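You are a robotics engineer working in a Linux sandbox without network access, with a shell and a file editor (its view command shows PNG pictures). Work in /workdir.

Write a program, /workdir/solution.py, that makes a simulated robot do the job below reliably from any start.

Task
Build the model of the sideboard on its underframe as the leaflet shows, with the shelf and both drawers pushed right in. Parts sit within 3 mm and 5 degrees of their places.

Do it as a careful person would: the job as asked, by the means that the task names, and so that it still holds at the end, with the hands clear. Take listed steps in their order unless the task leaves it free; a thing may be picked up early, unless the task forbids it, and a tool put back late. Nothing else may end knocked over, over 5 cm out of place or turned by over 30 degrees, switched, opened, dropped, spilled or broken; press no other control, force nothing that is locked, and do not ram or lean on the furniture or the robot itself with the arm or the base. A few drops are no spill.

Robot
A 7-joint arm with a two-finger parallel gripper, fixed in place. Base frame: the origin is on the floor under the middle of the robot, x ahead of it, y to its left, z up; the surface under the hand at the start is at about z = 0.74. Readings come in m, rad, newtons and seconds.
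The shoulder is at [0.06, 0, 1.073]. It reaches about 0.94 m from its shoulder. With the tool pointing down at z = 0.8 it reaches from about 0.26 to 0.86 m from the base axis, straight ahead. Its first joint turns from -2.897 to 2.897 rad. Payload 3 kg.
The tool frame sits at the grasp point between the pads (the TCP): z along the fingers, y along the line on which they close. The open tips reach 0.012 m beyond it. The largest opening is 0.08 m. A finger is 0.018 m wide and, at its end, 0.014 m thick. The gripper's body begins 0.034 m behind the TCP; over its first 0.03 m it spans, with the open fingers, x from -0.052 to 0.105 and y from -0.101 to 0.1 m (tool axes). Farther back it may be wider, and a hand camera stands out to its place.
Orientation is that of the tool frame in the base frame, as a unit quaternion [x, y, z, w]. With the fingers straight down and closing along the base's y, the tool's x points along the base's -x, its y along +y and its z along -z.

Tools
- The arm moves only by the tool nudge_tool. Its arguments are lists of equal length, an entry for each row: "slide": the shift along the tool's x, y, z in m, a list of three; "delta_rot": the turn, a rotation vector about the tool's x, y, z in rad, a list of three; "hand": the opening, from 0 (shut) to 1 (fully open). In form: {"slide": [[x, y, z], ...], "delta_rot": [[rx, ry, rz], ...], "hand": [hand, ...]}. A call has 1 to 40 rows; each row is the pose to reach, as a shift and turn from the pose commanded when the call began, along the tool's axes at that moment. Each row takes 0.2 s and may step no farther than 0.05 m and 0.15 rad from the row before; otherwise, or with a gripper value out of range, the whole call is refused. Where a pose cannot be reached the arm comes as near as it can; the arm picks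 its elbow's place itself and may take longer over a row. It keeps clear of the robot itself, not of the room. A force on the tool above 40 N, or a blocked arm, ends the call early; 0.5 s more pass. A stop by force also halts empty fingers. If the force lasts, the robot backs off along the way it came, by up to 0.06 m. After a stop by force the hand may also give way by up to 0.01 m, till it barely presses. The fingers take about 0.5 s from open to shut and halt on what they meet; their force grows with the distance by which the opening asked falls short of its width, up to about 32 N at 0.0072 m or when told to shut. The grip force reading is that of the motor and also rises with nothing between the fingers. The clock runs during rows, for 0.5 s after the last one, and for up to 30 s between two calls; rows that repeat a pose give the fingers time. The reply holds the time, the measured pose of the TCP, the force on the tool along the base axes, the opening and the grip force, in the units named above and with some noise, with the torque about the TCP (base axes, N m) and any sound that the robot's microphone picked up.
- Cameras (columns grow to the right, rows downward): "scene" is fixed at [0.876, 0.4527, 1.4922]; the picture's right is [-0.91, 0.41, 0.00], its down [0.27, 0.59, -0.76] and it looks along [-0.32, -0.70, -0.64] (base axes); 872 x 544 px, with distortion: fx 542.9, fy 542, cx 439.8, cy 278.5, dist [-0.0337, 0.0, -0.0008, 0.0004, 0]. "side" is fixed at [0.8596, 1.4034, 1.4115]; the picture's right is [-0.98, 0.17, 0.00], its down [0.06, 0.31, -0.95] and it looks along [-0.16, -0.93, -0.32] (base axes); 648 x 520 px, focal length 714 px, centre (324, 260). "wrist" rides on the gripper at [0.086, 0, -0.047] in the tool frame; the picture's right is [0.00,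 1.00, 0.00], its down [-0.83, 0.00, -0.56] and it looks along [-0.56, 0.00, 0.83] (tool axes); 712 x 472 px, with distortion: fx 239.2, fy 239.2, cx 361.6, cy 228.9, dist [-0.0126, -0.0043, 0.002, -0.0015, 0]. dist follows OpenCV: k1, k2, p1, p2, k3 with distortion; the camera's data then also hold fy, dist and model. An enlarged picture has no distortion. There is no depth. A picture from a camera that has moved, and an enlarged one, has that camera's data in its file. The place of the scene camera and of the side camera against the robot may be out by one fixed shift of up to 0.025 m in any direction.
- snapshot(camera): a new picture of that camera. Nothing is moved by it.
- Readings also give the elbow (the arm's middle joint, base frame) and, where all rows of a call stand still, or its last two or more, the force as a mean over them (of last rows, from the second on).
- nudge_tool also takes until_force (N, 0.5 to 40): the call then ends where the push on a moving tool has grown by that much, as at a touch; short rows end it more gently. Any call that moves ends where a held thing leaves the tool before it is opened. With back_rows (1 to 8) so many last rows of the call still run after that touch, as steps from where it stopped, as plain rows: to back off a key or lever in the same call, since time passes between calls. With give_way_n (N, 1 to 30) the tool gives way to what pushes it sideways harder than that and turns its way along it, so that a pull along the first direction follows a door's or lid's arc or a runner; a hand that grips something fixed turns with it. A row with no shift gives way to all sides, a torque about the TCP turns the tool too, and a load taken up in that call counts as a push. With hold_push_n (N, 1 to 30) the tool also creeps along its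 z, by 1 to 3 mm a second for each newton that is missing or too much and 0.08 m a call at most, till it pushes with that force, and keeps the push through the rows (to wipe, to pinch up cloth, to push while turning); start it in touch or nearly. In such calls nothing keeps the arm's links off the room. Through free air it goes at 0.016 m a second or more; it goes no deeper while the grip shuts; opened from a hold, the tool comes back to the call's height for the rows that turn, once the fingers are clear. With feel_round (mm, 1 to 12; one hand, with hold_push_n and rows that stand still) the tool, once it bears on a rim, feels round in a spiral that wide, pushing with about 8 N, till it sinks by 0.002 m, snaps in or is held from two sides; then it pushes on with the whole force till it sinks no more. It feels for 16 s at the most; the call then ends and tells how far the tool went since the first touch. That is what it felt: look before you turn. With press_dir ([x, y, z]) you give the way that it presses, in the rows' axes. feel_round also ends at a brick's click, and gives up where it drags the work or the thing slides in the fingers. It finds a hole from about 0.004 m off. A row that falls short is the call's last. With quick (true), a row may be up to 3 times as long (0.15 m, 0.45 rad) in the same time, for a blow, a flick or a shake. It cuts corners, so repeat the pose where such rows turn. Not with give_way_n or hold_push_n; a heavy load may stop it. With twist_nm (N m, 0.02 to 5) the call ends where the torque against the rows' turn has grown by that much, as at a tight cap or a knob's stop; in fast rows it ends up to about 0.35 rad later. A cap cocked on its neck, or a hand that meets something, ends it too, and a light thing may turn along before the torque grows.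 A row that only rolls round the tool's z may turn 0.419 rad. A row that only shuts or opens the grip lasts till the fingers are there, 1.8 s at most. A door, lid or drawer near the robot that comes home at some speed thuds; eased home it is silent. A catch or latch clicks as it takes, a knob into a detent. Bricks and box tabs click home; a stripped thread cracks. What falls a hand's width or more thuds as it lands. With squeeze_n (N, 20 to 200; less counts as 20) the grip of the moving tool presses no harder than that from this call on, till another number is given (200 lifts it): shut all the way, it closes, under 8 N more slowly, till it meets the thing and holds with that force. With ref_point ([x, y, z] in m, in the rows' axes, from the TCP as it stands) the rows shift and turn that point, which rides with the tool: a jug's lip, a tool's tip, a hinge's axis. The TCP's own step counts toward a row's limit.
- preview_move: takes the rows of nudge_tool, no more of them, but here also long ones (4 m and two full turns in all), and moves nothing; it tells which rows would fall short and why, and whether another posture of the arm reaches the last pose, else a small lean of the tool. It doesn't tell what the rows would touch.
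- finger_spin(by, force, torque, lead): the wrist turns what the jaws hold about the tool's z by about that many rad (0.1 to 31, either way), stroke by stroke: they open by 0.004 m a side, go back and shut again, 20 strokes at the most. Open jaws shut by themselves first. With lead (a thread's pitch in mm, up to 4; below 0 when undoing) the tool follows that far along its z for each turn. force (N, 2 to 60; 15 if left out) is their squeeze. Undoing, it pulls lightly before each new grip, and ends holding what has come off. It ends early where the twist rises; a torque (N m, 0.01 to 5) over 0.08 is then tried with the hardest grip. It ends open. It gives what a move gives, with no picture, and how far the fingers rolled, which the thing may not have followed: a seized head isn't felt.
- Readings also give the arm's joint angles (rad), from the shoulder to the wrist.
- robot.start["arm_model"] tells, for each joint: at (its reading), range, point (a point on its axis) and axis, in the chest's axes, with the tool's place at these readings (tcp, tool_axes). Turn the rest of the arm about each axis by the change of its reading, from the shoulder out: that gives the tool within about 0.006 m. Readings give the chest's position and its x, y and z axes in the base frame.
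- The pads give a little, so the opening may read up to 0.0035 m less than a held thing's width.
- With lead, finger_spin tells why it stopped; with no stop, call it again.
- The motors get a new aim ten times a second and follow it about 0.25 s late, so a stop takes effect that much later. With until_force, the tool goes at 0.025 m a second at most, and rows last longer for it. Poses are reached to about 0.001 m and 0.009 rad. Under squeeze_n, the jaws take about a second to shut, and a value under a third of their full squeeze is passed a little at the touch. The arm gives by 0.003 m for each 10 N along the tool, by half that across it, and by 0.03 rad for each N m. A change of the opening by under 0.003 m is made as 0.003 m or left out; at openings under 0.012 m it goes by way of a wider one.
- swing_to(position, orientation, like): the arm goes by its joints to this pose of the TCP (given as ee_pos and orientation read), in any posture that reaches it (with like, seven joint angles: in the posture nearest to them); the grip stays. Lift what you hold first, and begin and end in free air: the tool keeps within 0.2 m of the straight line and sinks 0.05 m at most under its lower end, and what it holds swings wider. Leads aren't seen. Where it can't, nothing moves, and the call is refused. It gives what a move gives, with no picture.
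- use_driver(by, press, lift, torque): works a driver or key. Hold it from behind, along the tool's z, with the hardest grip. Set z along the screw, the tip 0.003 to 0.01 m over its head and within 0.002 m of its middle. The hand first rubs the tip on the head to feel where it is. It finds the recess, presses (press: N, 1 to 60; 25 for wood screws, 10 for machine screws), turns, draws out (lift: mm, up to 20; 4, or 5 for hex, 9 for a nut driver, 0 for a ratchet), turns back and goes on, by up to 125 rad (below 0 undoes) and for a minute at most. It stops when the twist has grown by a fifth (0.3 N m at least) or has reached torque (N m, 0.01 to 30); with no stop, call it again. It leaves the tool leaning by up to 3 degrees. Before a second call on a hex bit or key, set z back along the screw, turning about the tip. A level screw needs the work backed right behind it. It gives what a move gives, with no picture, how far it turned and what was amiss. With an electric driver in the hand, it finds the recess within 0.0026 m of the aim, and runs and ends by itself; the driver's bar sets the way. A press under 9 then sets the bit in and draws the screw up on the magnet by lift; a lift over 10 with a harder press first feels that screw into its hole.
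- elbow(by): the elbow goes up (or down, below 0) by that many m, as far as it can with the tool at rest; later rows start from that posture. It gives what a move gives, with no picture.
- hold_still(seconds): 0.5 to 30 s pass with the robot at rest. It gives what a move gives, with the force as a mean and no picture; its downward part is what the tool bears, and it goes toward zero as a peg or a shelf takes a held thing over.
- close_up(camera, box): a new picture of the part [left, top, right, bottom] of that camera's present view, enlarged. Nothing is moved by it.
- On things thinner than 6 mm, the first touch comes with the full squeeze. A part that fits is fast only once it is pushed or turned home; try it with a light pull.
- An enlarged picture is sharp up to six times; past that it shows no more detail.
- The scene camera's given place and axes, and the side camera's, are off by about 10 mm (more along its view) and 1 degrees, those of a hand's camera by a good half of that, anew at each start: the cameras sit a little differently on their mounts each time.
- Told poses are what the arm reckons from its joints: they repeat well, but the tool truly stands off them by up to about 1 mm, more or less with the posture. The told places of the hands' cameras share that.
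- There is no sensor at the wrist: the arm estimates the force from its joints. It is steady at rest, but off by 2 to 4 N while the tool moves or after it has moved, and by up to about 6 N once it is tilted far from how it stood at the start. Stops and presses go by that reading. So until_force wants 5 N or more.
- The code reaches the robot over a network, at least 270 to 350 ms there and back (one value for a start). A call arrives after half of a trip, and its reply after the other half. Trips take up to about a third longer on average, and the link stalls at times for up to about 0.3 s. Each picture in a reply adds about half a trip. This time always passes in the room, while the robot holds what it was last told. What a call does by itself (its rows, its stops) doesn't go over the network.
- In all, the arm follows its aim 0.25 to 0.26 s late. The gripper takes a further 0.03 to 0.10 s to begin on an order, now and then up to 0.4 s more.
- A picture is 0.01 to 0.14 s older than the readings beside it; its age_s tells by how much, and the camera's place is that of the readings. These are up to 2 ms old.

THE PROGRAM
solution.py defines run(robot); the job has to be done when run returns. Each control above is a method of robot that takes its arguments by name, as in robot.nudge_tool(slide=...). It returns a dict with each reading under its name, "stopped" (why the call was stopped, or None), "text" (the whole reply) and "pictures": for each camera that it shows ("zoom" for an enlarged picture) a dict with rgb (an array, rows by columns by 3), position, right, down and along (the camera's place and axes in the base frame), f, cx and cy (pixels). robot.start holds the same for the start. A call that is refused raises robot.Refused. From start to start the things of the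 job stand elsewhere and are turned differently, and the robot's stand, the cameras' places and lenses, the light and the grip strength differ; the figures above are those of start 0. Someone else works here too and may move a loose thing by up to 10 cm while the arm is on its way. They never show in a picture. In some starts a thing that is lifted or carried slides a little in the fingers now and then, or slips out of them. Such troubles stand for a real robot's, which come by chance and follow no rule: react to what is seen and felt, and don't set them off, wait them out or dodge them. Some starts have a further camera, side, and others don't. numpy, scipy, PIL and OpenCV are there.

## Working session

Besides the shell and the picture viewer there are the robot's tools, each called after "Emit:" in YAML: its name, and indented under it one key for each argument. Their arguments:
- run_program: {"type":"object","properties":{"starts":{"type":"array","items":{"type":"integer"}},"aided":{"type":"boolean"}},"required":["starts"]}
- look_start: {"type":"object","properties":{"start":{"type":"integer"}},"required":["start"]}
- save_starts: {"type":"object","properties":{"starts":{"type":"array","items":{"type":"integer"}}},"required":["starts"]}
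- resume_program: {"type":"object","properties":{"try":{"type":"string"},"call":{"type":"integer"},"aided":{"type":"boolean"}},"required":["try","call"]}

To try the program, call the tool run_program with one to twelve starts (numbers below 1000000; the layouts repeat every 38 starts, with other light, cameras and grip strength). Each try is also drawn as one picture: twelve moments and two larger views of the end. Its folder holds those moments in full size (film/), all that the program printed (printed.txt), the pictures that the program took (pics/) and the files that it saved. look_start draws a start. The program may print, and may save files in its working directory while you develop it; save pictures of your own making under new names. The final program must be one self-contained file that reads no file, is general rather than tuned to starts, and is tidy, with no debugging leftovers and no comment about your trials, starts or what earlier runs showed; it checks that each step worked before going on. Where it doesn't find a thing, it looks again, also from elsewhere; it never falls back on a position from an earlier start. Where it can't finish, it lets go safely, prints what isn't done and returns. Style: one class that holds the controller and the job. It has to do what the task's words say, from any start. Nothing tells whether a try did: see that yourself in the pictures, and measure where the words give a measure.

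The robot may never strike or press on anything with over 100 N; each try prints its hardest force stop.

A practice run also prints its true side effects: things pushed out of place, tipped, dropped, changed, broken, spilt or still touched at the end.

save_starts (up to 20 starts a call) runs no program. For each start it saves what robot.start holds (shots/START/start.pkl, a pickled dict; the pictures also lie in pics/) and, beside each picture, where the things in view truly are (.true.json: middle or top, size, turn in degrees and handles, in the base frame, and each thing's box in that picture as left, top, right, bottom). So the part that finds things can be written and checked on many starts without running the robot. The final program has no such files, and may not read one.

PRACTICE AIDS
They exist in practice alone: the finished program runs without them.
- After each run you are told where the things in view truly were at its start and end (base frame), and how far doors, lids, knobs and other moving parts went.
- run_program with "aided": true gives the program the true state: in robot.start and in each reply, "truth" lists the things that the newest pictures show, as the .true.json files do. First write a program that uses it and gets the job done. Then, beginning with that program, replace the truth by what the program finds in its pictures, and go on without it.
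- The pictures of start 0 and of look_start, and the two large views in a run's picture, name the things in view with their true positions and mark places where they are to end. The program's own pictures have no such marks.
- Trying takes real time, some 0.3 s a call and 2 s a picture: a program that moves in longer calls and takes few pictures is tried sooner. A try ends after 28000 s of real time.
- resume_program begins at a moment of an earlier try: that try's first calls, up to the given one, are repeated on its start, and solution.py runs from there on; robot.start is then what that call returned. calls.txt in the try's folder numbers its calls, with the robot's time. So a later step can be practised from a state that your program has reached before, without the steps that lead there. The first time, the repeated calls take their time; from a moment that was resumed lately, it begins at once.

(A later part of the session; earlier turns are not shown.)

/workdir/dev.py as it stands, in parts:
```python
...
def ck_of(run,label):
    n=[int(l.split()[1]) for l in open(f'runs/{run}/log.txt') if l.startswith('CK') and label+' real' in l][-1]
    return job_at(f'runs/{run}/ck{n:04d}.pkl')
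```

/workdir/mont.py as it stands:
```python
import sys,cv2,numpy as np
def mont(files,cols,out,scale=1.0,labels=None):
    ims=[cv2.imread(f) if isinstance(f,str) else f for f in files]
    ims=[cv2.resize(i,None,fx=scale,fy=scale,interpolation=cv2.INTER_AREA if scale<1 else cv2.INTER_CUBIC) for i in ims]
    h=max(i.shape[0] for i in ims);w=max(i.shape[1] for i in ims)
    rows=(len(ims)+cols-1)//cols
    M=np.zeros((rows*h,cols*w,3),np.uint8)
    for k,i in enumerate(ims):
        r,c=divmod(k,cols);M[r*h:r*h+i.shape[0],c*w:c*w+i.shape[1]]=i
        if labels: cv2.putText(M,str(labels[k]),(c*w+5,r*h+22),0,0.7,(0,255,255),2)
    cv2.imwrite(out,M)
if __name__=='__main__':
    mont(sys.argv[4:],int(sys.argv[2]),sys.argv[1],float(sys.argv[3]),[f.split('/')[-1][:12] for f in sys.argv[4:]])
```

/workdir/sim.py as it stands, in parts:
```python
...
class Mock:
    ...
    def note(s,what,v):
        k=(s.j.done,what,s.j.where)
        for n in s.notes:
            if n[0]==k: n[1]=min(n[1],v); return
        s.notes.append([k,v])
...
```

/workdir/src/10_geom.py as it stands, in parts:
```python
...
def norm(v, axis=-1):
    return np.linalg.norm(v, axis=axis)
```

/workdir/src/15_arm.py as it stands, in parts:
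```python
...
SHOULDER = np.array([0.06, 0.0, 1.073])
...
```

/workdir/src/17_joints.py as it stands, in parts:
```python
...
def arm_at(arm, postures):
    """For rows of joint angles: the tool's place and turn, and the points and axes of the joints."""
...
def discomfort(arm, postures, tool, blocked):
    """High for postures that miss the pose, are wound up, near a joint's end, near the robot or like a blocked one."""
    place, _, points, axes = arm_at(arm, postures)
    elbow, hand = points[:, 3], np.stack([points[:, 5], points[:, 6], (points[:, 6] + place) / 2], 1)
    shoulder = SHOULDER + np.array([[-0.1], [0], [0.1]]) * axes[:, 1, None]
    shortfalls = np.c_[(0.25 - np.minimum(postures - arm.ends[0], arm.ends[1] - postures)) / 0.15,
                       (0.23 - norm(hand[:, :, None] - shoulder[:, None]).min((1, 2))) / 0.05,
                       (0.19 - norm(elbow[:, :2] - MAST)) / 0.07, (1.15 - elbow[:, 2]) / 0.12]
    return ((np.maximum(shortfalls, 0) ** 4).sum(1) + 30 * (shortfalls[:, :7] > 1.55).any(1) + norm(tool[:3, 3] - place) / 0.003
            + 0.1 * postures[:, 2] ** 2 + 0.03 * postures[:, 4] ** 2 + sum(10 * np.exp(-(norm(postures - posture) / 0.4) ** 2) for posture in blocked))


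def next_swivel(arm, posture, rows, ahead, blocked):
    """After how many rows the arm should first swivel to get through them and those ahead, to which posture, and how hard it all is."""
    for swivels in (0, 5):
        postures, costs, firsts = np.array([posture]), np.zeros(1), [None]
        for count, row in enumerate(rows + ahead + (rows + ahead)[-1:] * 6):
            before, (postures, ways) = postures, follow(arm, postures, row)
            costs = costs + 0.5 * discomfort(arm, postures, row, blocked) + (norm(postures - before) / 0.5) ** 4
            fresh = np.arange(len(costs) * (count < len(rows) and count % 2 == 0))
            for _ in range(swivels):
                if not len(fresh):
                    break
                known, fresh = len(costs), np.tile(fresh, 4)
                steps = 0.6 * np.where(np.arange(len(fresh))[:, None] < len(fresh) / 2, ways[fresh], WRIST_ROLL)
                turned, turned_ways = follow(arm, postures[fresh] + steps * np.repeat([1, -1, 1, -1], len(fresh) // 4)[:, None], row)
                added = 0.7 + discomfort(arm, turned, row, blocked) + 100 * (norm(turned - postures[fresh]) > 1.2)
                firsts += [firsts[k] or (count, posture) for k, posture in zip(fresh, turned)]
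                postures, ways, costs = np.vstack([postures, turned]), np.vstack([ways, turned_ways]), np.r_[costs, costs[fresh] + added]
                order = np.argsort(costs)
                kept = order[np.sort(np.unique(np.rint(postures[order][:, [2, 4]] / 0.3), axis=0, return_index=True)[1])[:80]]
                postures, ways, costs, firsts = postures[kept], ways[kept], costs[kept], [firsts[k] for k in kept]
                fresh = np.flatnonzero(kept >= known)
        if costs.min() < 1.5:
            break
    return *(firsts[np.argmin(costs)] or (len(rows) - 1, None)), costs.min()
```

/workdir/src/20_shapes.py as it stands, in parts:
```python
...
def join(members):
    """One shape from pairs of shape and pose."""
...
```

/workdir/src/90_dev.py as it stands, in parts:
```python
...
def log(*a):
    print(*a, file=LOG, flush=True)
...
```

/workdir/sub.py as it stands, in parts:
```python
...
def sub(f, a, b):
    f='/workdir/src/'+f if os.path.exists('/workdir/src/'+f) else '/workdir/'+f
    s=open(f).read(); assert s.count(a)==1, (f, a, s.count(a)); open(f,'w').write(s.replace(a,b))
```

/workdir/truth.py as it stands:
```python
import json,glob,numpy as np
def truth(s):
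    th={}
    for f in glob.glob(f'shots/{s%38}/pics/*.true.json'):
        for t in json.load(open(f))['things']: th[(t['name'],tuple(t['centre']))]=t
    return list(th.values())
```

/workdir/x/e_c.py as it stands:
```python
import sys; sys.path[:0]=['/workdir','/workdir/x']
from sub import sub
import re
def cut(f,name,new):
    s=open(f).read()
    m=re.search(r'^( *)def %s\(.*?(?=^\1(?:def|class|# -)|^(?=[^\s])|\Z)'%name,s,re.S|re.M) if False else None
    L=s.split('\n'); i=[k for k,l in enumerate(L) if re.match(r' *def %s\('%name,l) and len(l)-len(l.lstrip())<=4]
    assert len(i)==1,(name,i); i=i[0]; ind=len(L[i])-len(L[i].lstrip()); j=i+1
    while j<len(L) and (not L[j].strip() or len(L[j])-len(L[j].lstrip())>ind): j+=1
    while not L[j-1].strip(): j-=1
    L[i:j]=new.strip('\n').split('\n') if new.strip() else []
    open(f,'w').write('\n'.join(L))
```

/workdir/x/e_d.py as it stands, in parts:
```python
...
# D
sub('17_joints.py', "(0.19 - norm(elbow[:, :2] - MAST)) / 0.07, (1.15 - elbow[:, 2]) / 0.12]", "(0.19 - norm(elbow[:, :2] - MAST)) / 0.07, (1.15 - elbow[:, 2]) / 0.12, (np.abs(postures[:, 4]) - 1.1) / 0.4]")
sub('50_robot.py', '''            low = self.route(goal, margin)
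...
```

View /workdir/runs/037_start71/film/10_882s.png

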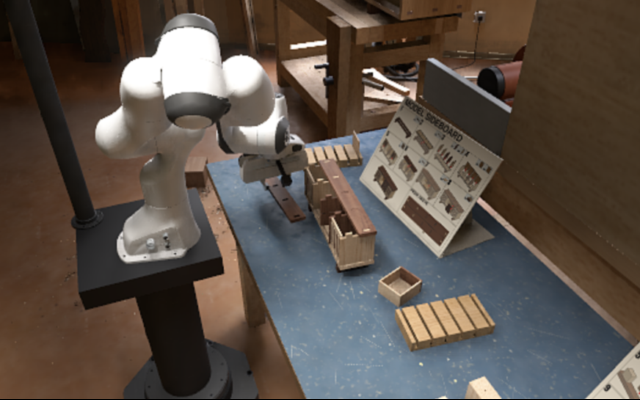

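```bash
cd /workdir && cat > x/col2.py <<'E'
import re,glob,numpy as np
Q=[]
for f in glob.glob('runs/0[123]*/log.txt'):
    for l in open(f):
        m=re.search(r' q([-0-9.,]+) w',l)
        if m: Q.append([float(v) for v in m.group(1).split(',')])
        m=re.search(r'swivel \[[^\]]*\] \[([^\]]*)\]',l)
        if m: Q.append([float(v) for v in m.group(1).split()])
Q=np.array([q for q in Q if len(q)==7]); print(len(Q))
print('q5   '+' '.join('%4.1f'%v for v in np.arange(2.5,3.11,0.1)))
for c in np.arange(-2.8,2.81,0.2):
    s=Q[abs(Q[:,4]-c)<=0.1001]
    print('%4.1f '%c+' '.join('%4d'%(abs(s[:,3]-v)<=0.05).sum() for v in np.arange(2.5,3.11,0.1)), ' max %.2f'%(s[:,3].max() if len(s) else 0))
E
python3 x/col2.py; grep -h "swivel" runs/0[23]*/log.txt | python3 -c "
import sys,re,numpy as np
for l in sys.stdin:
    m=re.findall(r'\[([^\]]*)\]',l)
    try: a,b=[np.array(x.split(),float) for x in m[:2]]
    except: continue
    if len(a)==7 and len(b)==7 and np.linalg.norm(a-b)>0.35: print(a,b)
" | sort | uniq -c | sort -rn | head -40
```

```text
24608
q5    2.5  2.6  2.7  2.8  2.9  3.0  3.1
-2.8    0    0    0    0    0    0    0  max 2.10
-2.6    3    1    1    0    2    0    0  max 2.92
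-2.4   14   17    4    0    1    0    0  max 2.90
-2.2   36   22   16    0    0    0    0  max 2.72
-2.0   35   24   29    4    0    0    0  max 2.80
-1.8   21   17   15    7    0    0    0  max 2.80
-1.6   27   17   15    7    0    0    0  max 2.80
-1.4   20   23   22   43    2    0    0  max 2.90
-1.2   28   42   23   17    5    4    0  max 3.00
-1.0   27   53   28   17    7   17    0  max 3.00
-0.8   42   50   36   19   11   41    0  max 3.03
-0.6  113  111   69   23   13    2    0  max 3.00
-0.4  262  240  137   54   13    5    0  max 3.00
-0.2  514  362  429  135   45   12    0  max 3.01
 0.0  957  741  608  404  195   31    0  max 3.00
 0.2  311  280  357  195   57    1    0  max 3.00
 0.4  107  112  123   97   25    3    0  max 3.00
 0.6   71   41   65   41   17    5    0  max 3.00
 0.8   35   64   26   29    8    3    0  max 3.00
 1.0   30   36   30   21    9    2    0  max 3.00
 1.2   25    9   28   23   17    2    0  max 3.00
 1.4   25   11   31   24   11    4    0  max 3.03
 1.6    8   31   45   38    6    7    0  max 3.03
 1.8   27   77   53   34    7    2    0  max 3.00
 2.0   36   52   46   31   10    1    0  max 3.00
 2.2   38   45   38   35    9    1    0  max 3.00
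 2.4   21   46   54   41    9    0    0  max 2.93
 2.6   33   44   31   12    2    0    0  max 2.90
 2.8    9    5    1    1    1    0    0  max 2.90
     40 [ 0.95  0.42 -1.42  2.4  -2.18 -0.66  1.9 ] [ 0.83  0.29 -1.25  2.36 -2.39 -0.57  2.09]
      9 [ 1.92  0.01 -0.89  2.76  0.62 -0.09 -0.49] [ 2.23  0.01 -1.19  2.75  0.65 -0.08 -0.52]
      6 [-0.08 -0.01  0.78  2.82  0.76 -0.08  0.68] [ 0.34 -0.01  0.34  2.83  0.74 -0.09  0.69]
      4 [ 2.28  0.06 -1.19  2.71  0.95 -0.05 -0.75] [ 2.22  0.02 -1.18  2.75  0.65 -0.08 -0.5 ]
      4 [ 2.28  0.06 -1.19  2.7   0.97 -0.04 -0.77] [ 2.22  0.02 -1.18  2.75  0.65 -0.08 -0.5 ]
      2 [-0.9   0.02  0.09  2.86 -0.65 -0.01  0.61] [-1.33  0.03  0.49  2.85 -0.74 -0.    0.69]
      2 [ 2.63  0.   -1.61  2.77  0.53 -0.09 -0.42] [ 2.23  0.01 -1.19  2.75  0.65 -0.08 -0.52]
      2 [ 0.37  0.58  0.58  1.8   2.53 -0.62 -3.25] [ 0.58  0.53  0.29  1.77  2.82 -0.57 -3.49]
      2 [ 0.37  0.58  0.57  1.78  2.56 -0.62 -3.32] [ 0.58  0.54  0.27  1.76  2.86 -0.57 -3.57]
      2 [ 0.37  0.58  0.56  1.79  2.56 -0.62 -3.32] [ 0.58  0.53  0.27  1.76  2.86 -0.57 -3.57]
      2 [ 0.29  0.02 -0.98  2.5   2.24 -0.41 -1.58] [-0.13  0.01 -0.56  2.5   2.22 -0.41 -1.57]
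      1 [-2.66 -0.02  2.21  2.59  1.78 -0.17 -1.39] [-1.89  0.13  1.4   2.57  1.92 -0.34 -1.57]
      1 [-2.33  0.2   1.46  2.84 -0.13 -0.16 -0.37] [-2.29  0.19  1.33  2.82 -0.46 -0.15 -0.11]
      1 [-1.99 -0.32  1.72  2.52  1.88  0.06 -1.37] [-1.71  0.29  1.44  2.56  1.77 -0.52 -1.38]
      1 [-1.82  0.01  2.18  3.01 -0.08  0.12 -0.37] [-1.45  0.02  1.78  3.01 -0.19  0.13 -0.3 ]
      1 [-1.76  0.01  2.12  3.01 -0.09  0.13 -0.37] [-1.45  0.02  1.78  3.01 -0.19  0.13 -0.3 ]
      1 [-1.76  0.01  2.12  3.01 -0.09  0.13 -0.37] [-1.41  0.03  1.73  3.01 -0.22  0.13 -0.28]
      1 [-1.75  0.42  1.49  2.57  1.68 -0.64 -1.35] [-1.63  0.22  1.35  2.54  1.87 -0.47 -1.47]
      1 [-1.75  0.01  2.1   3.01 -0.09  0.13 -0.36] [-1.41  0.03  1.73  3.01 -0.22  0.13 -0.28]
      1 [-1.74  0.39  1.48  2.57  1.71 -0.61 -1.36] [-1.6   0.21  1.32  2.53  1.89 -0.45 -1.48]
      1 [-1.74  0.39  1.48  2.57  1.71 -0.61 -1.36] [-1.57  0.19  1.28  2.53  1.92 -0.44 -1.5 ]
      1 [-1.73  0.36  1.47  2.57  1.73 -0.59 -1.37] [-1.54  0.17  1.25  2.52  1.95 -0.42 -1.53]
      1 [-1.73  0.36  1.47  2.56  1.73 -0.59 -1.37] [-1.57  0.19  1.29  2.53  1.92 -0.44 -1.5 ]
      1 [-1.73  0.32  1.47  2.58  1.73 -0.55 -1.36] [-1.55  0.16  1.25  2.54  1.92 -0.41 -1.49]
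      1 [-1.73  0.32  1.47  2.58  1.73 -0.55 -1.35] [-1.57  0.17  1.28  2.55  1.9  -0.41 -1.48]
      1 [-1.72  0.33  1.45  2.56  1.75 -0.56 -1.38] [-1.54  0.17  1.25  2.52  1.95 -0.42 -1.53]
      1 [-1.72  0.33  1.45  2.56  1.75 -0.56 -1.38] [-1.49  0.16  1.2   2.52  1.98 -0.41 -1.55]
      1 [-1.65  0.01  2.    3.01 -0.12  0.13 -0.35] [-1.4   0.03  1.72  3.01 -0.23  0.13 -0.27]
      1 [-1.37  0.04  1.13  2.65  1.63 -0.26 -1.12] [-1.67  0.26  1.39  2.55  1.83 -0.5  -1.43]
      1 [-1.36  0.03  1.12  2.65  1.63 -0.26 -1.12] [-1.65  0.24  1.37  2.54  1.85 -0.48 -1.45]
      1 [-1.28 -0.02  1.05  2.67  1.65 -0.21 -1.1 ] [-1.65  0.24  1.37  2.54  1.85 -0.48 -1.45]
      1 [-1.28 -0.01  1.05  2.67  1.65 -0.22 -1.1 ] [-1.63  0.22  1.35  2.54  1.87 -0.47 -1.47]
      1 [-1.24  0.    1.    2.66  1.67 -0.23 -1.13] [-1.6   0.21  1.32  2.53  1.89 -0.45 -1.48]
      1 [-1.23 -0.16  1.04  2.69  1.62 -0.07 -1.07] [-1.66  0.22  1.38  2.56  1.83 -0.46 -1.42]
      1 [-1.02 -0.04  0.82  2.6   1.63 -0.16 -1.07] [-0.89  0.08  0.56  2.49  2.17 -0.33 -1.72]
      1 [-0.96  0.02  0.81  2.47 -0.03  0.66 -0.17] [-1.23  0.02  1.08  2.47 -0.03  0.66 -0.17]
      1 [-0.94  0.01  0.9   2.29 -0.    0.85 -0.16] [-0.52  0.01  0.47  2.29 -0.    0.85 -0.16]
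      1 [-0.9   0.02  0.08  2.86 -0.65 -0.02  0.62] [-1.33  0.03  0.49  2.85 -0.74 -0.    0.69]
      1 [-0.69 -0.01 -0.22  2.87 -0.65  0.02  0.69] [-0.28 -0.01 -0.64  2.86 -0.68  0.03  0.72]
      1 [-0.68 -0.02  0.22  2.74  0.01  0.42  0.68] [-0.26 -0.02 -0.21  2.74  0.    0.42  0.68]
```

```bash
cd /workdir && cat > x/col3.py <<'E'
from dev import *
import re
j=ck_of('037_start71','done 14'); arm=j.arm
Q=[]
for f in glob.glob('runs/0[123]*/log.txt'):
    for l in open(f):
        m=re.search(r' q([-0-9.,]+) w',l)
        if m: Q.append([float(v) for v in m.group(1).split(',')])
        m=re.search(r'swivel \[[^\]]*\] \[([^\]]*)\]',l)
        if m: Q.append([float(v) for v in m.group(1).split()])
Q=np.unique(np.array([q for q in Q if len(q)==7]),axis=0); Q=Q[Q[:,3]>2.5]
B=np.array([[1.6,-0.7,-1.8,2.8,-1.4,0.7,-0.5],[-1.9,0.3,2.0,3.0,-0.8,0.3,-0.7],[1.3,-0.3,-1.2,3.0,-0.9,0.3,-0.6],[-0.5,-0.9,0.7,2.8,0.6,1.1,-1.6],[1.3,-1.6,-1.1,3.0,-1.1,1.6,-0.4],[0.7,-0.7,-1.7,2.8,-1.5,0.6,1.1],[-2.9,0.5,1.9,2.8,-1.8,0.3,1.4],[-1.3,0.1,1.5,3.0,-0.5,0.2,-0.1]])
np.set_printoptions(precision=3)
def feats(Q,a,back,b,up):
    place,turn,p,ax=arm_at(arm,Q)
    w=p[:,5]+a*ax[:,5]-back*ax[:,4]
    s=SHOULDER+np.array([[-b],[0],[b]])*ax[:,1,None]+up*ax[:,2,None]
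    return norm(w[:,None]-s).min(1)
res=[]
for a in (-0.12,-0.08,-0.04,0,0.04,0.08,0.12):
  for back in (0,0.05,0.1,0.15):
    for b in (0,0.05,0.1):
      for up in (-0.1,0,0.1,0.2):
        dq=feats(Q,a,back,b,up); db=feats(B,a,back,b,up)
        r=np.array([(dq<d).mean() for d in db])
        res.append((np.sort(r)[-2],a,back,b,up,db,r,np.percentile(dq,[0.1,1,5])))
for r in sorted(res,key=lambda r:r[0])[:8]: print(r[1:5],r[5],r[6],r[7])
print(len(Q))
E
python3 x/col3.py
```

```text
(0.08, 0, 0.05, 0.2) [0.296 0.295 0.292 0.363 0.288 0.295 0.297 0.297] [0.006 0.005 0.001 0.368 0.    0.005 0.007 0.008] [0.291 0.299 0.317]
(0.08, 0.05, 0.05, 0.1) [0.178 0.174 0.166 0.289 0.16  0.177 0.18  0.177] [0.006 0.005 0.001 0.408 0.    0.006 0.008 0.006] [0.166 0.183 0.219]
(0.08, 0.1, 0.05, 0.1) [0.142 0.142 0.133 0.267 0.124 0.14  0.144 0.147] [0.006 0.006 0.001 0.436 0.    0.005 0.007 0.008] [0.132 0.149 0.186]
(0.08, 0.1, 0.05, 0) [0.141 0.133 0.123 0.282 0.113 0.14  0.144 0.14 ] [0.006 0.005 0.001 0.441 0.    0.006 0.008 0.006] [0.123 0.147 0.195]
(0.08, 0.15, 0.05, -0.1) [0.228 0.224 0.218 0.346 0.212 0.227 0.23  0.23 ] [0.006 0.005 0.001 0.479 0.    0.006 0.008 0.008] [0.218 0.233 0.266]
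(0.08, 0.05, 0.1, -0.1) [0.144 0.146 0.135 0.289 0.13  0.142 0.147 0.133] [0.005 0.008 0.001 0.297 0.    0.004 0.009 0.001] [0.134 0.15  0.206]
(0.08, 0.15, 0.05, 0) [0.151 0.15  0.142 0.286 0.133 0.149 0.153 0.157] [0.006 0.006 0.001 0.473 0.    0.005 0.007 0.009] [0.141 0.158 0.196]
(0.08, 0.05, 0.05, 0.2) [0.248 0.25  0.245 0.324 0.241 0.247 0.249 0.251] [0.004 0.007 0.001 0.419 0.    0.003 0.006 0.009] [0.245 0.252 0.271]
3554
```

```bash
cd /workdir && cat sim.py | head -120; cat simall.sh; cat x/from_ck.py; cat >> x/col3.py <<'E'
place,_,p,ax=arm_at(arm,Q)
hand=np.stack([p[:,5],p[:,6],(p[:,6]+place)/2],1); sh=SHOULDER+np.array([[-0.1],[0],[0.1]])*ax[:,1,None]
d=norm(hand[:,:,None]-sh[:,None]).min((1,2)); print('old',np.percentile(d,[0,0.1,1,5,20]))
for q5 in (-2.5,-2,-1.5,-1,-0.5,0,0.5,1.5):
    print(q5,[float('%.3f'%feats(np.array([[0,-0.3,q3,q4,q5,0.5,0]]),0.08,0.1,0.05,0)[0]) for q4 in (2.6,2.8,3.0) for q3 in (0,1.5)])
E
python3 x/col3.py | tail -9
```

```text
# kinematic dry run of the whole job with perfect vision
exec(open('dev.py').read())
import os
def layout(s):
    for f in sorted(glob.glob('runs/0[2-9]*_start*/log.txt'),reverse=True):
        r=f.split('/')[1]
        if int(r[:3])>25 and int(r.split('start')[1])%38==s and 'surveyed real' in open(f).read():
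            return ck_of(r,'surveyed')
    if os.path.exists(f'v/things{s}.pkl'):
        j=ck_of('026_start0' if os.path.exists('runs/026_start0') else '026_start1','surveyed'); j.things=pickle.load(open(f'v/things{s}.pkl','rb'))
        for t in j.things: t.eased=None
        j.model=j.all_of('underframe')[0]
        if j.model.pose[:3,1]@(j.model.pose[:3,3]-SHOULDER)<0: j.model.pose=j.model.pose@HALF_TURN
        j.ground=depth_map(np.vstack([apply(t.pose,corners(SHAPES[t.kind]))[:,:2] for t in j.things if t.kind!='leaflet']))
        return j
class Refused(Exception): pass
class Mock:
    Refused=Refused
    def __init__(s,job,q): s.j=job; s.q=np.array([q],float); s.cmd=job.tool(); s.w=0.08; s.rows=0; s.sw=0; s.notes=[]; s.trace=[]; s.grab=None
    def reply(s,T):
        return {'ee_pos':list(T[:3,3]-s.j.offset),'orientation':list(Rotation.from_matrix(T[:3,:3]).as_quat()),'joint angles':list(s.q[0]),'gripper_width':s.w,'stopped':None,'force':[0,0,0],'time':0}
    def nudge_tool(s,slide,delta_rot,hand,**o):
        j=s.j; base=j.aim; prev=EYE; worst=(1,0); room=(1,0)
        s.w=max(hand[-1]*.08, s.grab.width-.0015) if s.grab and hand[-1]==0 else hand[-1]*.08
        if hand[-1]>0 and not j.held and not j.taking: s.grab=None
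        obs=j.solids(*j.ignore) if j.travelling else None
        for a,b in zip(slide,delta_rot):
            st=pose(a,b); d=inv(prev)@st; prev=st
            assert norm(d[:3,3])<=0.05 and norm(rotvec(d))<=0.15,(d,j.done)
            T=base@st; s.q=follow(j.arm,s.q,T)[0]; s.rows+=1
            pl,_,P,A=arm_at(j.arm,s.q); m=np.minimum(s.q-j.arm.ends[0],j.arm.ends[1]-s.q)[0]
            bar=norm(np.stack([P[0,5],P[0,6],(P[0,6]+pl[0])/2])[:,None]-(SHOULDER+np.array([[-.1],[0],[.1]])*A[0,1])).min()
            if m.min()<0.05: s.note('lim q%d'%(m.argmin()+1),m.min())
            if bar<0.17: s.note('bar',bar)
            if norm(P[0,3,:2]-MAST)<0.12: s.note('mast',norm(P[0,3,:2]-MAST))
            if norm(pl[0]-T[:3,3])>0.002: s.note('reach',-norm(pl[0]-T[:3,3]))
            if obs is not None:
                c=clearance([(T,hand_boxes(s.w))]+(placed(SHAPES[j.held.kind],T@j.hold) if j.held else []),obs)
                if c<0.008: s.note('room',c)
            elif not j.held or 1:
                c=clearance([(T,hand_boxes(s.w)[6:])],j.solids()+[(flat(0,0,j.table),np.array([box(3000,3000,(-100,0))]))])
                if c<0.002: s.note('HAND',c)
            s.trace.append((j.done,T,j.held and (j.held.kind,T@j.hold)))
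        if j.verbose and j.done in j.verbose: print(j.done,j.where,len(slide),'polar',to_polar(T),'q',s.q[0],file=sys.stderr)
        return s.reply(T)
    def note(s,what,v):
        k=(s.j.done,what,s.j.where)
        for n in s.notes:
            if n[0]==k: n[1]=min(n[1],v); return
        s.notes.append([k,v])
    def swing_to(s,position,orientation,like):
        s.q=np.array([like]); s.sw+=1
        if s.j.verbose and s.j.done in s.j.verbose: print('   swivel',s.q[0],file=sys.stderr)
        T=pose(np.add(position,s.j.offset),Rotation.from_quat(orientation).as_matrix()); s.q=follow(s.j.arm,s.q,T)[0]
        return s.reply(T)
class Sim(Sideboard):
    travelling=False; ignore=(); taking=False; where=''
    def survey(s): pass
    def look(s,points=None): return None
    def locate(s,v,b): return True
    def measure(s,views,thing,*a,**k): return SimpleNamespace(pose=thing.pose,support=1,worth=100,count=100)
    def measure_hold(s,v,*a,**k): pass
    def ck(s,l=''): pass
    def ext(s,*a): pass
    def shove(s,*a): return 0
    def seek(s,*a): pass
    def drag(s,*a): s.near.append("DRAG"); return super().drag(*a)
    def travel(s,*a):
        s.travelling=True; s.where='T>'+sys._getframe(1).f_code.co_name; super().travel(*a); s.travelling=False
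    def send(s,rows,free=True,**o):
        if not s.travelling:
            f=sys._getframe(1)
            while f.f_code.co_name in('line','set_hand','steady','enter'): f=f.f_back
            s.where=f.f_code.co_name
        return super().send(rows,free,**o)
    def take(s,part,grip):
        s.robot.grab=grip; s.taking=True; r=super().take(part,grip); s.taking=False; return r
    def bring_near(s,part):
        s.near.append(part.kind); return super().bring_near(part)
def simulate(n,verbose=(),quiet=True):
    global log
    j0=layout(n)
    if j0 is None: return None
    j=Sim.__new__(Sim); vars(j).update(vars(j0)); j.near=[]; j.verbose=verbose
    if not hasattr(j,'arm'): j.arm=make_arm(pickle.load(open('shots/0/start.pkl','rb')))
    for t in j.things: t.handled=False; t.faint=False; t.home=t.pose
    if j.ground.shape[-1]==2: j.ground=depth_map(j.ground[:,0])
    j.failed_grips=[]; j.aim=j.tool(); j.robot=Mock(j,j.reply['joint angles'])
    costs=[]
    def qlog(*a):
        if a[0].startswith('     plan cost'):
            if a[1:]==(0,0): costs.append([j.done,j.where,1e9])
            costs[-1][2]=min(costs[-1][2],float(a[0].split()[-1]))
        if 'unwind' in a[0]: j.near.append('UNWIND')
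    log=qlog if quiet else print
    t=time.time()
    import io,contextlib
    with contextlib.redirect_stdout(io.StringIO() if quiet else sys.stdout) as out: j.build()
    print(n,'done',j.done,'rows',j.robot.rows,'swivels',j.robot.sw,'t %.0f'%(time.time()-t),j.near,out.getvalue()[:70].strip() if quiet and j.done<18 else '',' '.join('%d:%s@%s=%.3f'%(*k,v) for k,v in j.robot.notes),'COSTS',' '.join('%d%s=%.0f'%tuple(c) for c in costs if c[2]>25),'R %.2f'%to_polar(j.model.pose)[1],flush=True)
    return j
if __name__=='__main__':
    for n in (map(int,sys.argv[1].split(',')) if len(sys.argv)>1 else range(38)): simulate(n,[int(a) for a in sys.argv[2:]])
export OMP_NUM_THREADS=1 OPENBLAS_NUM_THREADS=1; (python3 sim.py ${1:-33,10,3,0,1,2,4,5,6,8,9} > /tmp/s1.txt 2>&1 & python3 sim.py ${2:-12,29,7,11,13,15,19,21,24,31,35} > /tmp/s2.txt 2>&1; wait); cat /tmp/s1.txt /tmp/s2.txt | sed -e "s/done 18 //; s/'//g; s/=0\./=./g; s/=-0\./=-./g"
# dry run from a checkpoint: from_ck.py file steps-verbose
exec(open('sim.py').read().split("if __name__")[0])
j0=job_at(sys.argv[1]); layout=lambda n:j0
for t in j0.things: t.faint=False
simulate(0,[int(a) for a in sys.argv[2:]],quiet=False)
old [0.127 0.13  0.154 0.195 0.247]
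-2.5 [0.274, 0.237, 0.219, 0.184, 0.162, 0.133]
-2 [0.25, 0.206, 0.195, 0.151, 0.138, 0.097]
-1.5 [0.243, 0.196, 0.187, 0.139, 0.13, 0.083]
-1 [0.255, 0.212, 0.199, 0.157, 0.143, 0.103]
-0.5 [0.284, 0.246, 0.229, 0.193, 0.173, 0.14]
0 [0.322, 0.285, 0.268, 0.232, 0.212, 0.178]
0.5 [0.359, 0.32, 0.305, 0.266, 0.249, 0.21]
1.5 [0.4, 0.354, 0.346, 0.299, 0.289, 0.24]
```

```bash
cd /workdir && cp -r src old/src_037 && python3 - <<'E'
import sys
sys.path[:0]=['/workdir','/workdir/x']
from e_c import sub, cut
sub('17_joints.py','''    shoulder = SHOULDER + np.array([[-0.1], [0], [0.1]]) * axes[:, 1, None]
''','''    shoulder, bulge = np.array([[-0.1], [0], [0.1]]) * axes[:, 1, None], points[:, 5] + 0.08 * axes[:, 5] - 0.1 * axes[:, 4]
''')
sub('17_joints.py','''                       (0.23 - norm(hand[:, :, None] - shoulder[:, None]).min((1, 2))) / 0.05,
''','''                       (0.23 - norm(hand[:, :, None] - SHOULDER - shoulder[:, None]).min((1, 2))) / 0.05,
                       (0.195 - norm(bulge[:, None] - SHOULDER - shoulder / 2).min(1)) / 0.024,
''')
sub('17_joints.py','''            costs = costs + 0.5 * discomfort(arm, postures, row, blocked) + (norm(postures - before) / 0.5) ** 4
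''','''            costs = (costs + 0.5 * discomfort(arm, postures, row, blocked) + (norm(postures - before) / 0.5) ** 4
                     + sum(15 * (norm(before - posture) < 0.15) for posture in blocked if count))
''')
s=open('sim.py').read()
s=s.replace("            if bar<0.17: s.note('bar',bar)\n","            if bar<0.17: s.note('bar',bar)\n            bul=norm(P[0,5]+.08*A[0,5]-.1*A[0,4]-SHOULDER-np.array([[-.05],[0],[.05]])*A[0,1]).min()\n            if bul<0.165: s.note('BULGE',bul)\n")
open('sim.py','w').write(s)
E
python3 x/from_ck.py runs/037_start71/ck0333.pkl 14 2>&1 | cut -c1-200 | grep -v "plan cost" | head -90
```

```text
14 T>take 4 polar [-0.32  0.47  0.92 -1.08 -0.    0.  ] q [-0.78  0.02  0.46  2.49 -0.01  0.64  1.09]
14 T>take 4 polar [-0.17  0.46  0.92 -0.7  -0.    0.  ] q [-0.7  -0.02  0.54  2.53  0.01  0.63  0.69]
14 T>take 4 polar [-0.01  0.45  0.92 -0.31 -0.    0.  ] q [-0.61 -0.05  0.6   2.56  0.05  0.62  0.28]
14 T>take 4 polar [ 0.14  0.44  0.92  0.07 -0.    0.  ] q [-0.51 -0.09  0.66  2.6   0.09  0.62 -0.13]
14 T>take 4 polar [ 0.29  0.43  0.87  0.45 -0.    0.  ] q [-0.45  0.04  0.73  2.65 -0.05  0.47 -0.41]
14 T>take 4 polar [ 0.45  0.41  0.86  0.83 -0.    0.  ] q [-0.39  0.04  0.83  2.68 -0.07  0.44 -0.78]
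14 T>take 2 polar [ 0.53  0.39  0.86  0.93 -0.    0.  ] q [-0.36 -0.06  0.91  2.77  0.11  0.42 -1.  ]
   swivel [-0.72 -0.11  1.3   2.76  0.26  0.43 -1.11]
   swivel [-0.87 -0.23  1.5   2.74  0.52  0.47 -1.3 ]
   swivel [-0.91 -0.46  1.6   2.7   0.87  0.62 -1.54]
14 T>take 4 polar [ 0.68  0.3   0.83  0.93 -0.    0.  ] q [-0.52 -0.39  1.5   2.94  1.07  0.45 -1.65]
14 T>take 2 polar [ 0.68  0.3   0.82  0.93 -0.    0.  ] q [-0.61 -0.35  1.59  2.94  1.07  0.4  -1.65]
   swivel [-0.6  -0.65  1.65  2.9   1.34  0.67 -1.81]
14 T>take 1 polar [ 0.68  0.3   0.82  0.93 -0.    0.  ] q [-0.6  -0.65  1.65  2.9   1.34  0.67 -1.81]
14 take 4 polar [ 0.68  0.28  0.77  0.93 -0.    0.  ] q [-0.87 -0.67  2.02  2.86  1.64  0.59 -2.01]
14 reach_down 6 polar [ 0.68  0.28  0.75  0.93 -0.    0.  ] q [-0.94 -0.72  2.11  2.83  1.73  0.62 -2.06]
14 take 1 polar [ 0.68  0.28  0.75  0.93 -0.    0.  ] q [-0.94 -0.72  2.11  2.83  1.73  0.62 -2.06]
14 take 6 polar [ 0.68  0.3   0.8   0.93 -0.    0.  ] q [-0.75 -0.6   1.81  2.87  1.41  0.59 -1.87]
14 T>set_down 10 polar [0.47 0.39 0.79 0.92 0.   0.  ] q [-1.24 -0.78  1.96  2.6   1.35  0.73 -1.83]
14 set_down 3 polar [ 0.47  0.39  0.77  0.92  0.   -0.  ] q [-1.32 -0.82  2.07  2.56  1.45  0.71 -1.88]
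14 set_down 4 polar [ 0.47  0.39  0.76  0.92  0.   -0.  ] q [-1.35 -0.84  2.1   2.55  1.48  0.7  -1.9 ]
14 set_down 5 polar [ 0.47  0.39  0.75  0.92  0.   -0.  ] q [-1.35 -0.85  2.11  2.55  1.49  0.7  -1.91]
14 let_go 1 polar [ 0.47  0.39  0.75  0.92  0.   -0.  ] q [-1.35 -0.85  2.11  2.55  1.49  0.7  -1.91]
14 let_go 6 polar [ 0.47  0.39  0.82  0.92  0.   -0.  ] q [-1.14 -0.73  1.83  2.63  1.24  0.74 -1.76]
14 T>view_model 18 polar [-0.39  0.43  0.99  0.29 -0.   -0.  ] q [-1.73 -0.84  1.27  2.49  0.89  1.16 -0.95]
   swivel [-1.49 -0.5   1.09  2.53  0.56  0.93 -0.71]
   swivel [-1.15 -0.33  0.77  2.55  0.3   0.84 -0.51]
   swivel [-0.77 -0.25  0.39  2.56  0.13  0.82 -0.38]
   swivel [-0.37 -0.24 -0.02  2.56 -0.01  0.81 -0.28]
14 T>take 17 polar [0.22 0.34 0.83 1.17 0.   0.  ] q [ 0.08 -0.    0.14  2.91  0.    0.24 -1.17]
14 take 4 polar [ 0.22  0.34  0.77  1.17  0.   -0.  ] q [ 0.15  0.25  0.02  2.86 -0.19  0.03 -1.03]
14 reach_down 4 polar [ 0.22  0.34  0.76  1.17  0.   -0.  ] q [ 0.18  0.3  -0.    2.84 -0.2  -0.01 -1.02]
14 take 1 polar [ 0.22  0.34  0.76  1.17  0.   -0.  ] q [ 0.18  0.3  -0.    2.84 -0.2  -0.01 -1.02]
14 take 6 polar [ 0.22  0.34  0.81  1.17  0.   -0.  ] q [ 0.03  0.08  0.17  2.9  -0.09  0.16 -1.11]
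14 T>sight 26 polar [-0.26  0.36  0.93 -1.22 -0.   -0.  ] q [-0.67 -0.34  0.47  2.83  0.26  0.63  1.04]
14 T>sight 6 polar [-0.45  0.36  0.93 -1.22 -0.   -0.  ] q [-0.8  -0.35  0.39  2.84  0.22  0.64  1.07]
14 lower 2 polar [-0.39  0.43  0.93 -1.28 -0.   -0.  ] q [-0.85 -0.13  0.47  2.63  0.09  0.63  1.21]
14 lower 3 polar [-0.39  0.43  0.9  -1.28 -0.   -0.  ] q [-0.86 -0.06  0.48  2.64  0.05  0.56  1.24]
14 lower 2 polar [-0.39  0.43  0.9  -1.28 -0.   -0.  ] q [-0.86 -0.06  0.48  2.64  0.05  0.56  1.25]
14 lower 4 polar [-0.39  0.43  0.9  -1.28 -0.   -0.  ] q [-0.86 -0.04  0.48  2.64  0.04  0.54  1.26]
14 lower 3 polar [-0.39  0.43  0.9  -1.28 -0.   -0.  ] q [-0.86 -0.04  0.48  2.64  0.03  0.53  1.26]
14 let_go 1 polar [-0.39  0.43  0.9  -1.28 -0.   -0.  ] q [-0.86 -0.04  0.48  2.64  0.03  0.53  1.26]
14 let_go 6 polar [-0.39  0.43  0.97 -1.28 -0.   -0.  ] q [-0.84 -0.22  0.46  2.6   0.14  0.75  1.18]
STEP 14 front top board
MOUNT top board effort 2.79 polar [ 0.31  0.23  0.76  1.3  -0.    0.  ]
NOTE near effort 0.69 [-105.00 0.00 14.00 | 3141.6 -0.0 0.0] [ 0.68  0.28  0.75  0.93 -0.    0.  ]
     swivel [-0.72 -0.11  1.3   2.76  0.26  0.43 -1.11] [-0.72 -0.11  1.3   2.76  0.26  0.43 -1.11] [0.00 0.00 0.00 | 0.0 0.0 0.0] 
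     swivel [-0.87 -0.23  1.5   2.74  0.52  0.47 -1.3 ] [-0.87 -0.23  1.5   2.74  0.52  0.47 -1.3 ] [0.00 0.00 0.00 | 0.0 0.0 0.0] 
     swivel [-0.91 -0.46  1.6   2.7   0.87  0.62 -1.54] [-0.91 -0.46  1.6   2.7   0.87  0.62 -1.54] [0.00 0.00 0.00 | 0.0 0.0 0.0] 
     swivel [-0.6  -0.65  1.65  2.9   1.34  0.67 -1.81] [-0.6  -0.65  1.65  2.9   1.34  0.67 -1.81] [0.00 0.00 0.00 | -0.0 -0.0 0.0] 
NOTE down lies [ 0.47  0.39  0.75  0.92  0.   -0.  ] effort 0.10 then 0.63 [-230.54 -109.30 1.35 | -1.5 2.2 -76.3]
MOUNT top board effort 0.08 polar [ 0.22  0.34  0.76  1.17  0.   -0.  ]
NOTE panels 0.0/1.00 0.0/1.00
     swivel [-1.49 -0.5   1.09  2.53  0.56  0.93 -0.71] [-1.49 -0.5   1.09  2.53  0.56  0.93 -0.71] [0.00 0.00 0.00 | 0.0 0.0 0.0] 
     swivel [-1.15 -0.33  0.77  2.55  0.3   0.84 -0.51] [-1.15 -0.33  0.77  2.55  0.3   0.84 -0.51] [0.00 0.00 0.00 | 0.0 0.0 0.0] 
     swivel [-0.77 -0.25  0.39  2.56  0.13  0.82 -0.38] [-0.77 -0.25  0.39  2.56  0.13  0.82 -0.38] [0.00 0.00 0.00 | 0.0 0.0 0.0] 
     swivel [-0.37 -0.24 -0.02  2.56 -0.01  0.81 -0.28] [-0.37 -0.24 -0.02  2.56 -0.01  0.81 -0.28] [0.00 0.00 0.00 | 0.0 0.0 0.0] 
     TAP top board rim 10.5 at 0.0 0.0 left -3.0
     LEFT -0.0
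     SITS top board off 0.0 sup 1.00
STEP 15 shelf
MOUNT shelf effort 0.35 polar [ 0.29  0.67  0.82  2.65 -0.43 -0.8 ]
     swivel [-0.44 -0.2   0.05  2.6   0.01  0.74  1.27] [-0.44 -0.2   0.05  2.6   0.01  0.74  1.27] [0.00 0.00 0.00 | -0.0 0.0 -0.0] 
     swivel [ 0.44  0.25 -0.15  2.44 -1.35  0.14  0.11] [ 0.44  0.25 -0.15  2.44 -1.35  0.14  0.11] [0.00 0.00 0.00 | 0.0 0.0 0.0] 
     swivel [-0.15 -0.6   0.44  2.87  0.33  0.85  0.2 ] [-0.15 -0.6   0.44  2.87  0.33  0.85  0.2 ] [0.00 0.00 0.00 | 0.0 0.0 0.0] 
     swivel [-0.75 -0.7   0.56  2.92  0.51  0.86 -0.1 ] [-0.75 -0.7   0.56  2.92  0.51  0.86 -0.1 ] [0.00 0.00 0.00 | -0.0 -0.0 0.0] 
     swivel [-1.03 -0.86  0.86  2.89  0.78  1.02 -0.31] [-1.03 -0.86  0.86  2.89  0.78  1.02 -0.31] [0.00 0.00 0.00 | -0.0 -0.0 0.0] 
     SLIDE 77 at 0.0 0.0 shove 0.0 held 0.0
     SLIDE 69 at 0.0 0.0 shove 0.0 held 0.0
     way 29.0
     swivel [-1.25 -0.06  0.88  2.84  1.15  0.13 -1.39] [-1.25 -0.06  0.88  2.84  1.15  0.13 -1.39] [0.00 0.00 0.00 | -0.0 0.0 0.0] 
     swivel [-1.65 -0.12  1.29  2.82  1.26  0.19 -1.46] [-1.65 -0.12  1.29  2.82  1.26  0.19 -1.46] [0.00 0.00 0.00 | 0.0 0.0 0.0] 
     swivel [-1.8  -0.22  1.45  2.81  1.36  0.29 -1.52] [-1.8  -0.22  1.45  2.81  1.36  0.29 -1.52] [0.00 0.00 0.00 | 0.0 0.0 0.0] 
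     swivel [-1.23 -0.1   0.85  2.82  1.74  0.18 -1.97] [-1.23 -0.1   0.85  2.82  1.74  0.18 -1.97] [0.00 0.00 0.00 | 0.0 0.0 0.0] 
     swivel [-0.81 -0.07  0.42  2.82  1.74  0.14 -1.99] [-0.81 -0.07  0.42  2.82  1.74  0.14 -1.99] [0.00 0.00 0.00 | 0.0 0.0 0.0] 
     WAY 1.00 [0.00 -0.00 0.00 | 0.0 0.0 0.0]
STEP 16 lower drawer
MOUNT drawer effort 0.96 polar [-0.68  0.65  0.78 -2.13 -0.42  0.26]
     swivel [-0.93 -0.07  0.47  2.56  0.05  0.64 -0.41] [-0.93 -0.07  0.47  2.56  0.05  0.64 -0.41] [0.00 0.00 0.00 | 0.0 0.0 0.0] 
     swivel [-0.51 -0.06  0.05  2.56  0.    0.64 -0.37] [-0.51 -0.06  0.05  2.56  0.    0.64 -0.37] [0.00 0.00 0.00 | 0.0 0.0 0.0] 
     swivel [-0.16  0.5  -0.44  1.83 -0.11  1.07  1.62] [-0.16  0.5  -0.44  1.83 -0.11  1.07  1.62] [0.00 0.00 0.00 | 0.0 -0.0 -0.0] 
     swivel [ 0.14  0.73 -0.84  1.71  0.19  1.15  1.66] [ 0.14  0.73 -0.84  1.71  0.19  1.15  1.66] [0.00 0.00 0.00 | -0.0 0.0 -0.0] 
     swivel [ 0.25  1.03 -1.1   1.57  0.5   1.28  1.73] [ 0.25  1.03 -1.1   1.57  0.5   1.28  1.73] [0.00 0.00 0.00 | 0.0 0.0 0.0] 
     swivel [ 0.04  0.71 -0.91  1.89  0.22  1.04  1.89] [ 0.04  0.71 -0.91  1.89  0.22  1.04  1.89] [0.00 0.00 0.00 | 0.0 -0.0 -0.0] 
     swivel [-0.26  0.43 -0.57  2.03 -0.09  0.92  1.84] [-0.26  0.43 -0.57  2.03 -0.09  0.92  1.84] [0.00 0.00 0.00 | 0.0 0.0 0.0] 
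     swivel [-0.86 -0.18  0.    2.76  0.45  0.27 -0.44] [-0.86 -0.18  0.    2.76  0.45  0.27 -0.44] [0.00 0.00 0.00 | 0.0 -0.0 0.0] 
     swivel [-1.08 -0.26  0.25  2.8   0.85  0.29 -1.02] [-1.08 -0.26  0.25  2.8   0.85  0.29 -1.02] [0.00 0.00 0.00 | 0.0 -0.0 0.0] 
     SLIDE 77 at 0.0 0.0 shove 0.0 held 0.0
     SLIDE 69 at 0.0 0.0 shove 0.0 held 0.0
     way 26.0
```

```bash
cd /workdir && (bash simall.sh 33,0,7,28,34 29,1,10,3,36 > /tmp/simall.txt 2>&1 &) ; python3 - <<'E'
import glob,cv2,numpy as np
ims=[]
for s in (43,45,47,49,51,53,55,57,59,67,77):
    f=sorted(glob.glob(f'runs/037_start{s}/pics/*.png'))[-1]
    im=cv2.resize(cv2.imread(f),(520,325)); cv2.putText(im,str(s),(5,25),0,0.9,(0,255,255),2); ims.append(im)
ims+= [ims[0]*0]*(12-len(ims))
cv2.imwrite('/tmp/m.png',np.vstack([np.hstack(ims[i:i+3]) for i in range(0,12,3)]))
E
for s in 43 45 47 49 51 53 55 57 59 67 77; do echo -n "$s: "; grep "WAY" runs/037_start$s/log.txt | awk '{printf "%s/%s ", $2, $4}'; echo; grep "NOTE inspect" runs/037_start$s/log.txt | cut -c14-220; done
```

```text
43: 0.71/1.05 0.88/0.70 0.84/3.28 
0.9/0.98/26 0.8/0.76/618 1.2/0.85/791 1.6/0.84/636 1.1/0.87/152 1.4/0.81/171 2.0/0.72/172 1.7/0.87/106 0.6/0.93/171 1.0/0.91/88 0.7/0.76/42 1.3/0.98/63 0.0/0.00/0 0.0/0.00/0 0.0/0.00/0 0.0/0.00/0 1.3/0.82/86
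45: 0.93/0.90 0.86/1.07 0.89/1.63 
8.2/0.53/58 1.8/0.76/739 1.4/0.79/837 1.8/0.84/646 1.7/0.82/296 1.8/0.75/264 1.3/0.84/246 0.8/0.86/175 1.4/0.94/120 0.8/0.98/42 0.7/0.96/85 0.0/0.00/0 0.0/0.00/0 0.7/0.64/5 0.0/0.00/0
2.7/0.41/29 1.0/0.67/599 1.3/0.77/828 1.4/0.82/645 1.7/0.80/252 2.0/0.78/233 1.2/0.84/269 0.3/0.83/175 0.8/0.93/204 0.9/0.96/43 0.4/0.97/63 0.5/0.97/85 0.0/0.00/0 0.0/0.00/0 0.0/0.00/0 0.0/0.00/0 1.4/0.81/13
47: 0.66/0.66 0.73/0.94 0.82/0.64 
0.9/0.78/617 0.8/0.98/26 1.7/0.84/613 0.6/0.87/844 1.5/0.80/235 1.3/0.80/225 1.0/0.85/252 0.8/0.80/148 1.1/0.93/204 1.6/0.88/88 0.4/0.97/63 0.7/0.97/42 0.0/0.00/0 0.0/0.00/0 0.0/0.00/0 0.0/0.00/0 1.1/0.80/87
49: 0.77/0.20 0.69/0.47 0.77/2.04 
0.9/0.81/595 6.1/0.70/50 0.8/0.90/825 2.1/0.90/610 2.0/0.85/234 0.9/0.79/234 1.0/0.86/249 0.6/0.82/173 1.5/0.94/204 1.8/0.86/85 0.2/0.96/63 1.5/0.98/40 0.0/0.00/0 0.0/0.00/0 0.0/0.00/0 0.0/0.00/0 0.7/0.85/99
51: 0.90/1.04 0.78/1.29 0.79/2.70 
1.3/0.92/28 1.2/0.85/612 1.0/0.84/833 2.5/0.82/634 1.5/0.80/229 1.3/0.82/234 0.8/0.83/236 0.5/0.88/198 1.3/0.89/204 1.6/0.88/80 1.3/0.92/64 0.7/0.94/60 0.0/0.00/0 0.0/0.00/0 0.0/0.00/0 0.0/0.00/0 1.3/0.76/83
53: 0.73/1.23 0.67/0.23 0.84/-0.18 
0.5/0.91/26 1.3/0.72/618 1.9/0.84/588 1.2/0.85/861 1.6/0.83/233 1.2/0.77/209 1.4/0.81/236 0.7/0.83/149 1.9/0.92/204 1.9/0.85/88 0.6/0.93/63 1.1/0.98/40 0.0/0.00/0 0.0/0.00/0 0.0/0.00/0 0.0/0.00/0 0.9/0.78/87
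55: 0.72/0.38 0.76/0.33 0.85/1.72 
0.9/0.78/615 0.9/0.00/0 1.3/0.86/643 2.4/0.87/768 1.6/0.85/238 0.9/0.80/248 1.1/0.82/241 2.0/0.84/121 0.9/0.93/171 1.0/0.87/82 0.5/0.96/64 0.9/0.99/62 0.0/0.00/0 0.0/0.00/0 0.0/0.00/0 0.0/0.00/0 1.4/0.83/137
57: 0.91/1.04 0.71/0.97 0.81/1.50 
7.0/0.81/50 1.0/0.71/610 1.5/0.84/617 1.5/0.86/805 1.0/0.82/194 1.6/0.83/234 1.4/0.80/226 1.0/0.89/116 1.1/0.92/204 1.3/0.85/81 0.8/0.97/60 0.9/0.99/60 0.0/0.00/0 0.0/0.00/0 0.0/0.00/0 0.0/0.00/0 1.7/0.79/13
59: 0.76/0.39 0.86/1.22 0.81/2.45 
0.6/0.81/614 0.6/0.91/27 0.8/0.78/862 1.4/0.79/653 1.8/0.82/226 1.6/0.80/225 0.9/0.78/170 0.9/0.81/149 0.8/0.94/204 1.4/0.90/82 0.9/0.94/85 0.4/0.94/42 0.2/0.95/2 0.6/0.96/2 0.0/0.00/0 0.0/0.00/0 1.5/0.85/86
67: 0.82/0.36 0.79/0.86 0.81/2.02 
0.6/0.81/615 2.4/0.00/0 2.0/0.87/641 2.0/0.90/781 1.8/0.88/179 1.1/0.85/204 1.0/0.88/237 1.1/0.88/172 0.6/0.93/175 1.3/0.88/81 0.6/0.95/63 0.7/0.99/61 0.0/0.00/0 0.0/0.00/0 0.0/0.00/0 0.0/0.00/0 1.1/0.76/97 
77: 0.76/1.51 0.73/0.79 0.82/1.28 
6.2/0.67/52 1.5/0.76/609 0.8/0.90/815 1.9/0.88/618 0.9/0.85/204 1.8/0.87/210 1.3/0.83/229 0.8/0.89/188 0.8/0.92/188 1.6/0.87/80 0.5/0.96/61 1.1/0.98/83 0.0/0.00/0 0.0/0.00/0 0.0/0.00/0 0.0/0.00/0 1.2/0.80/96
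```

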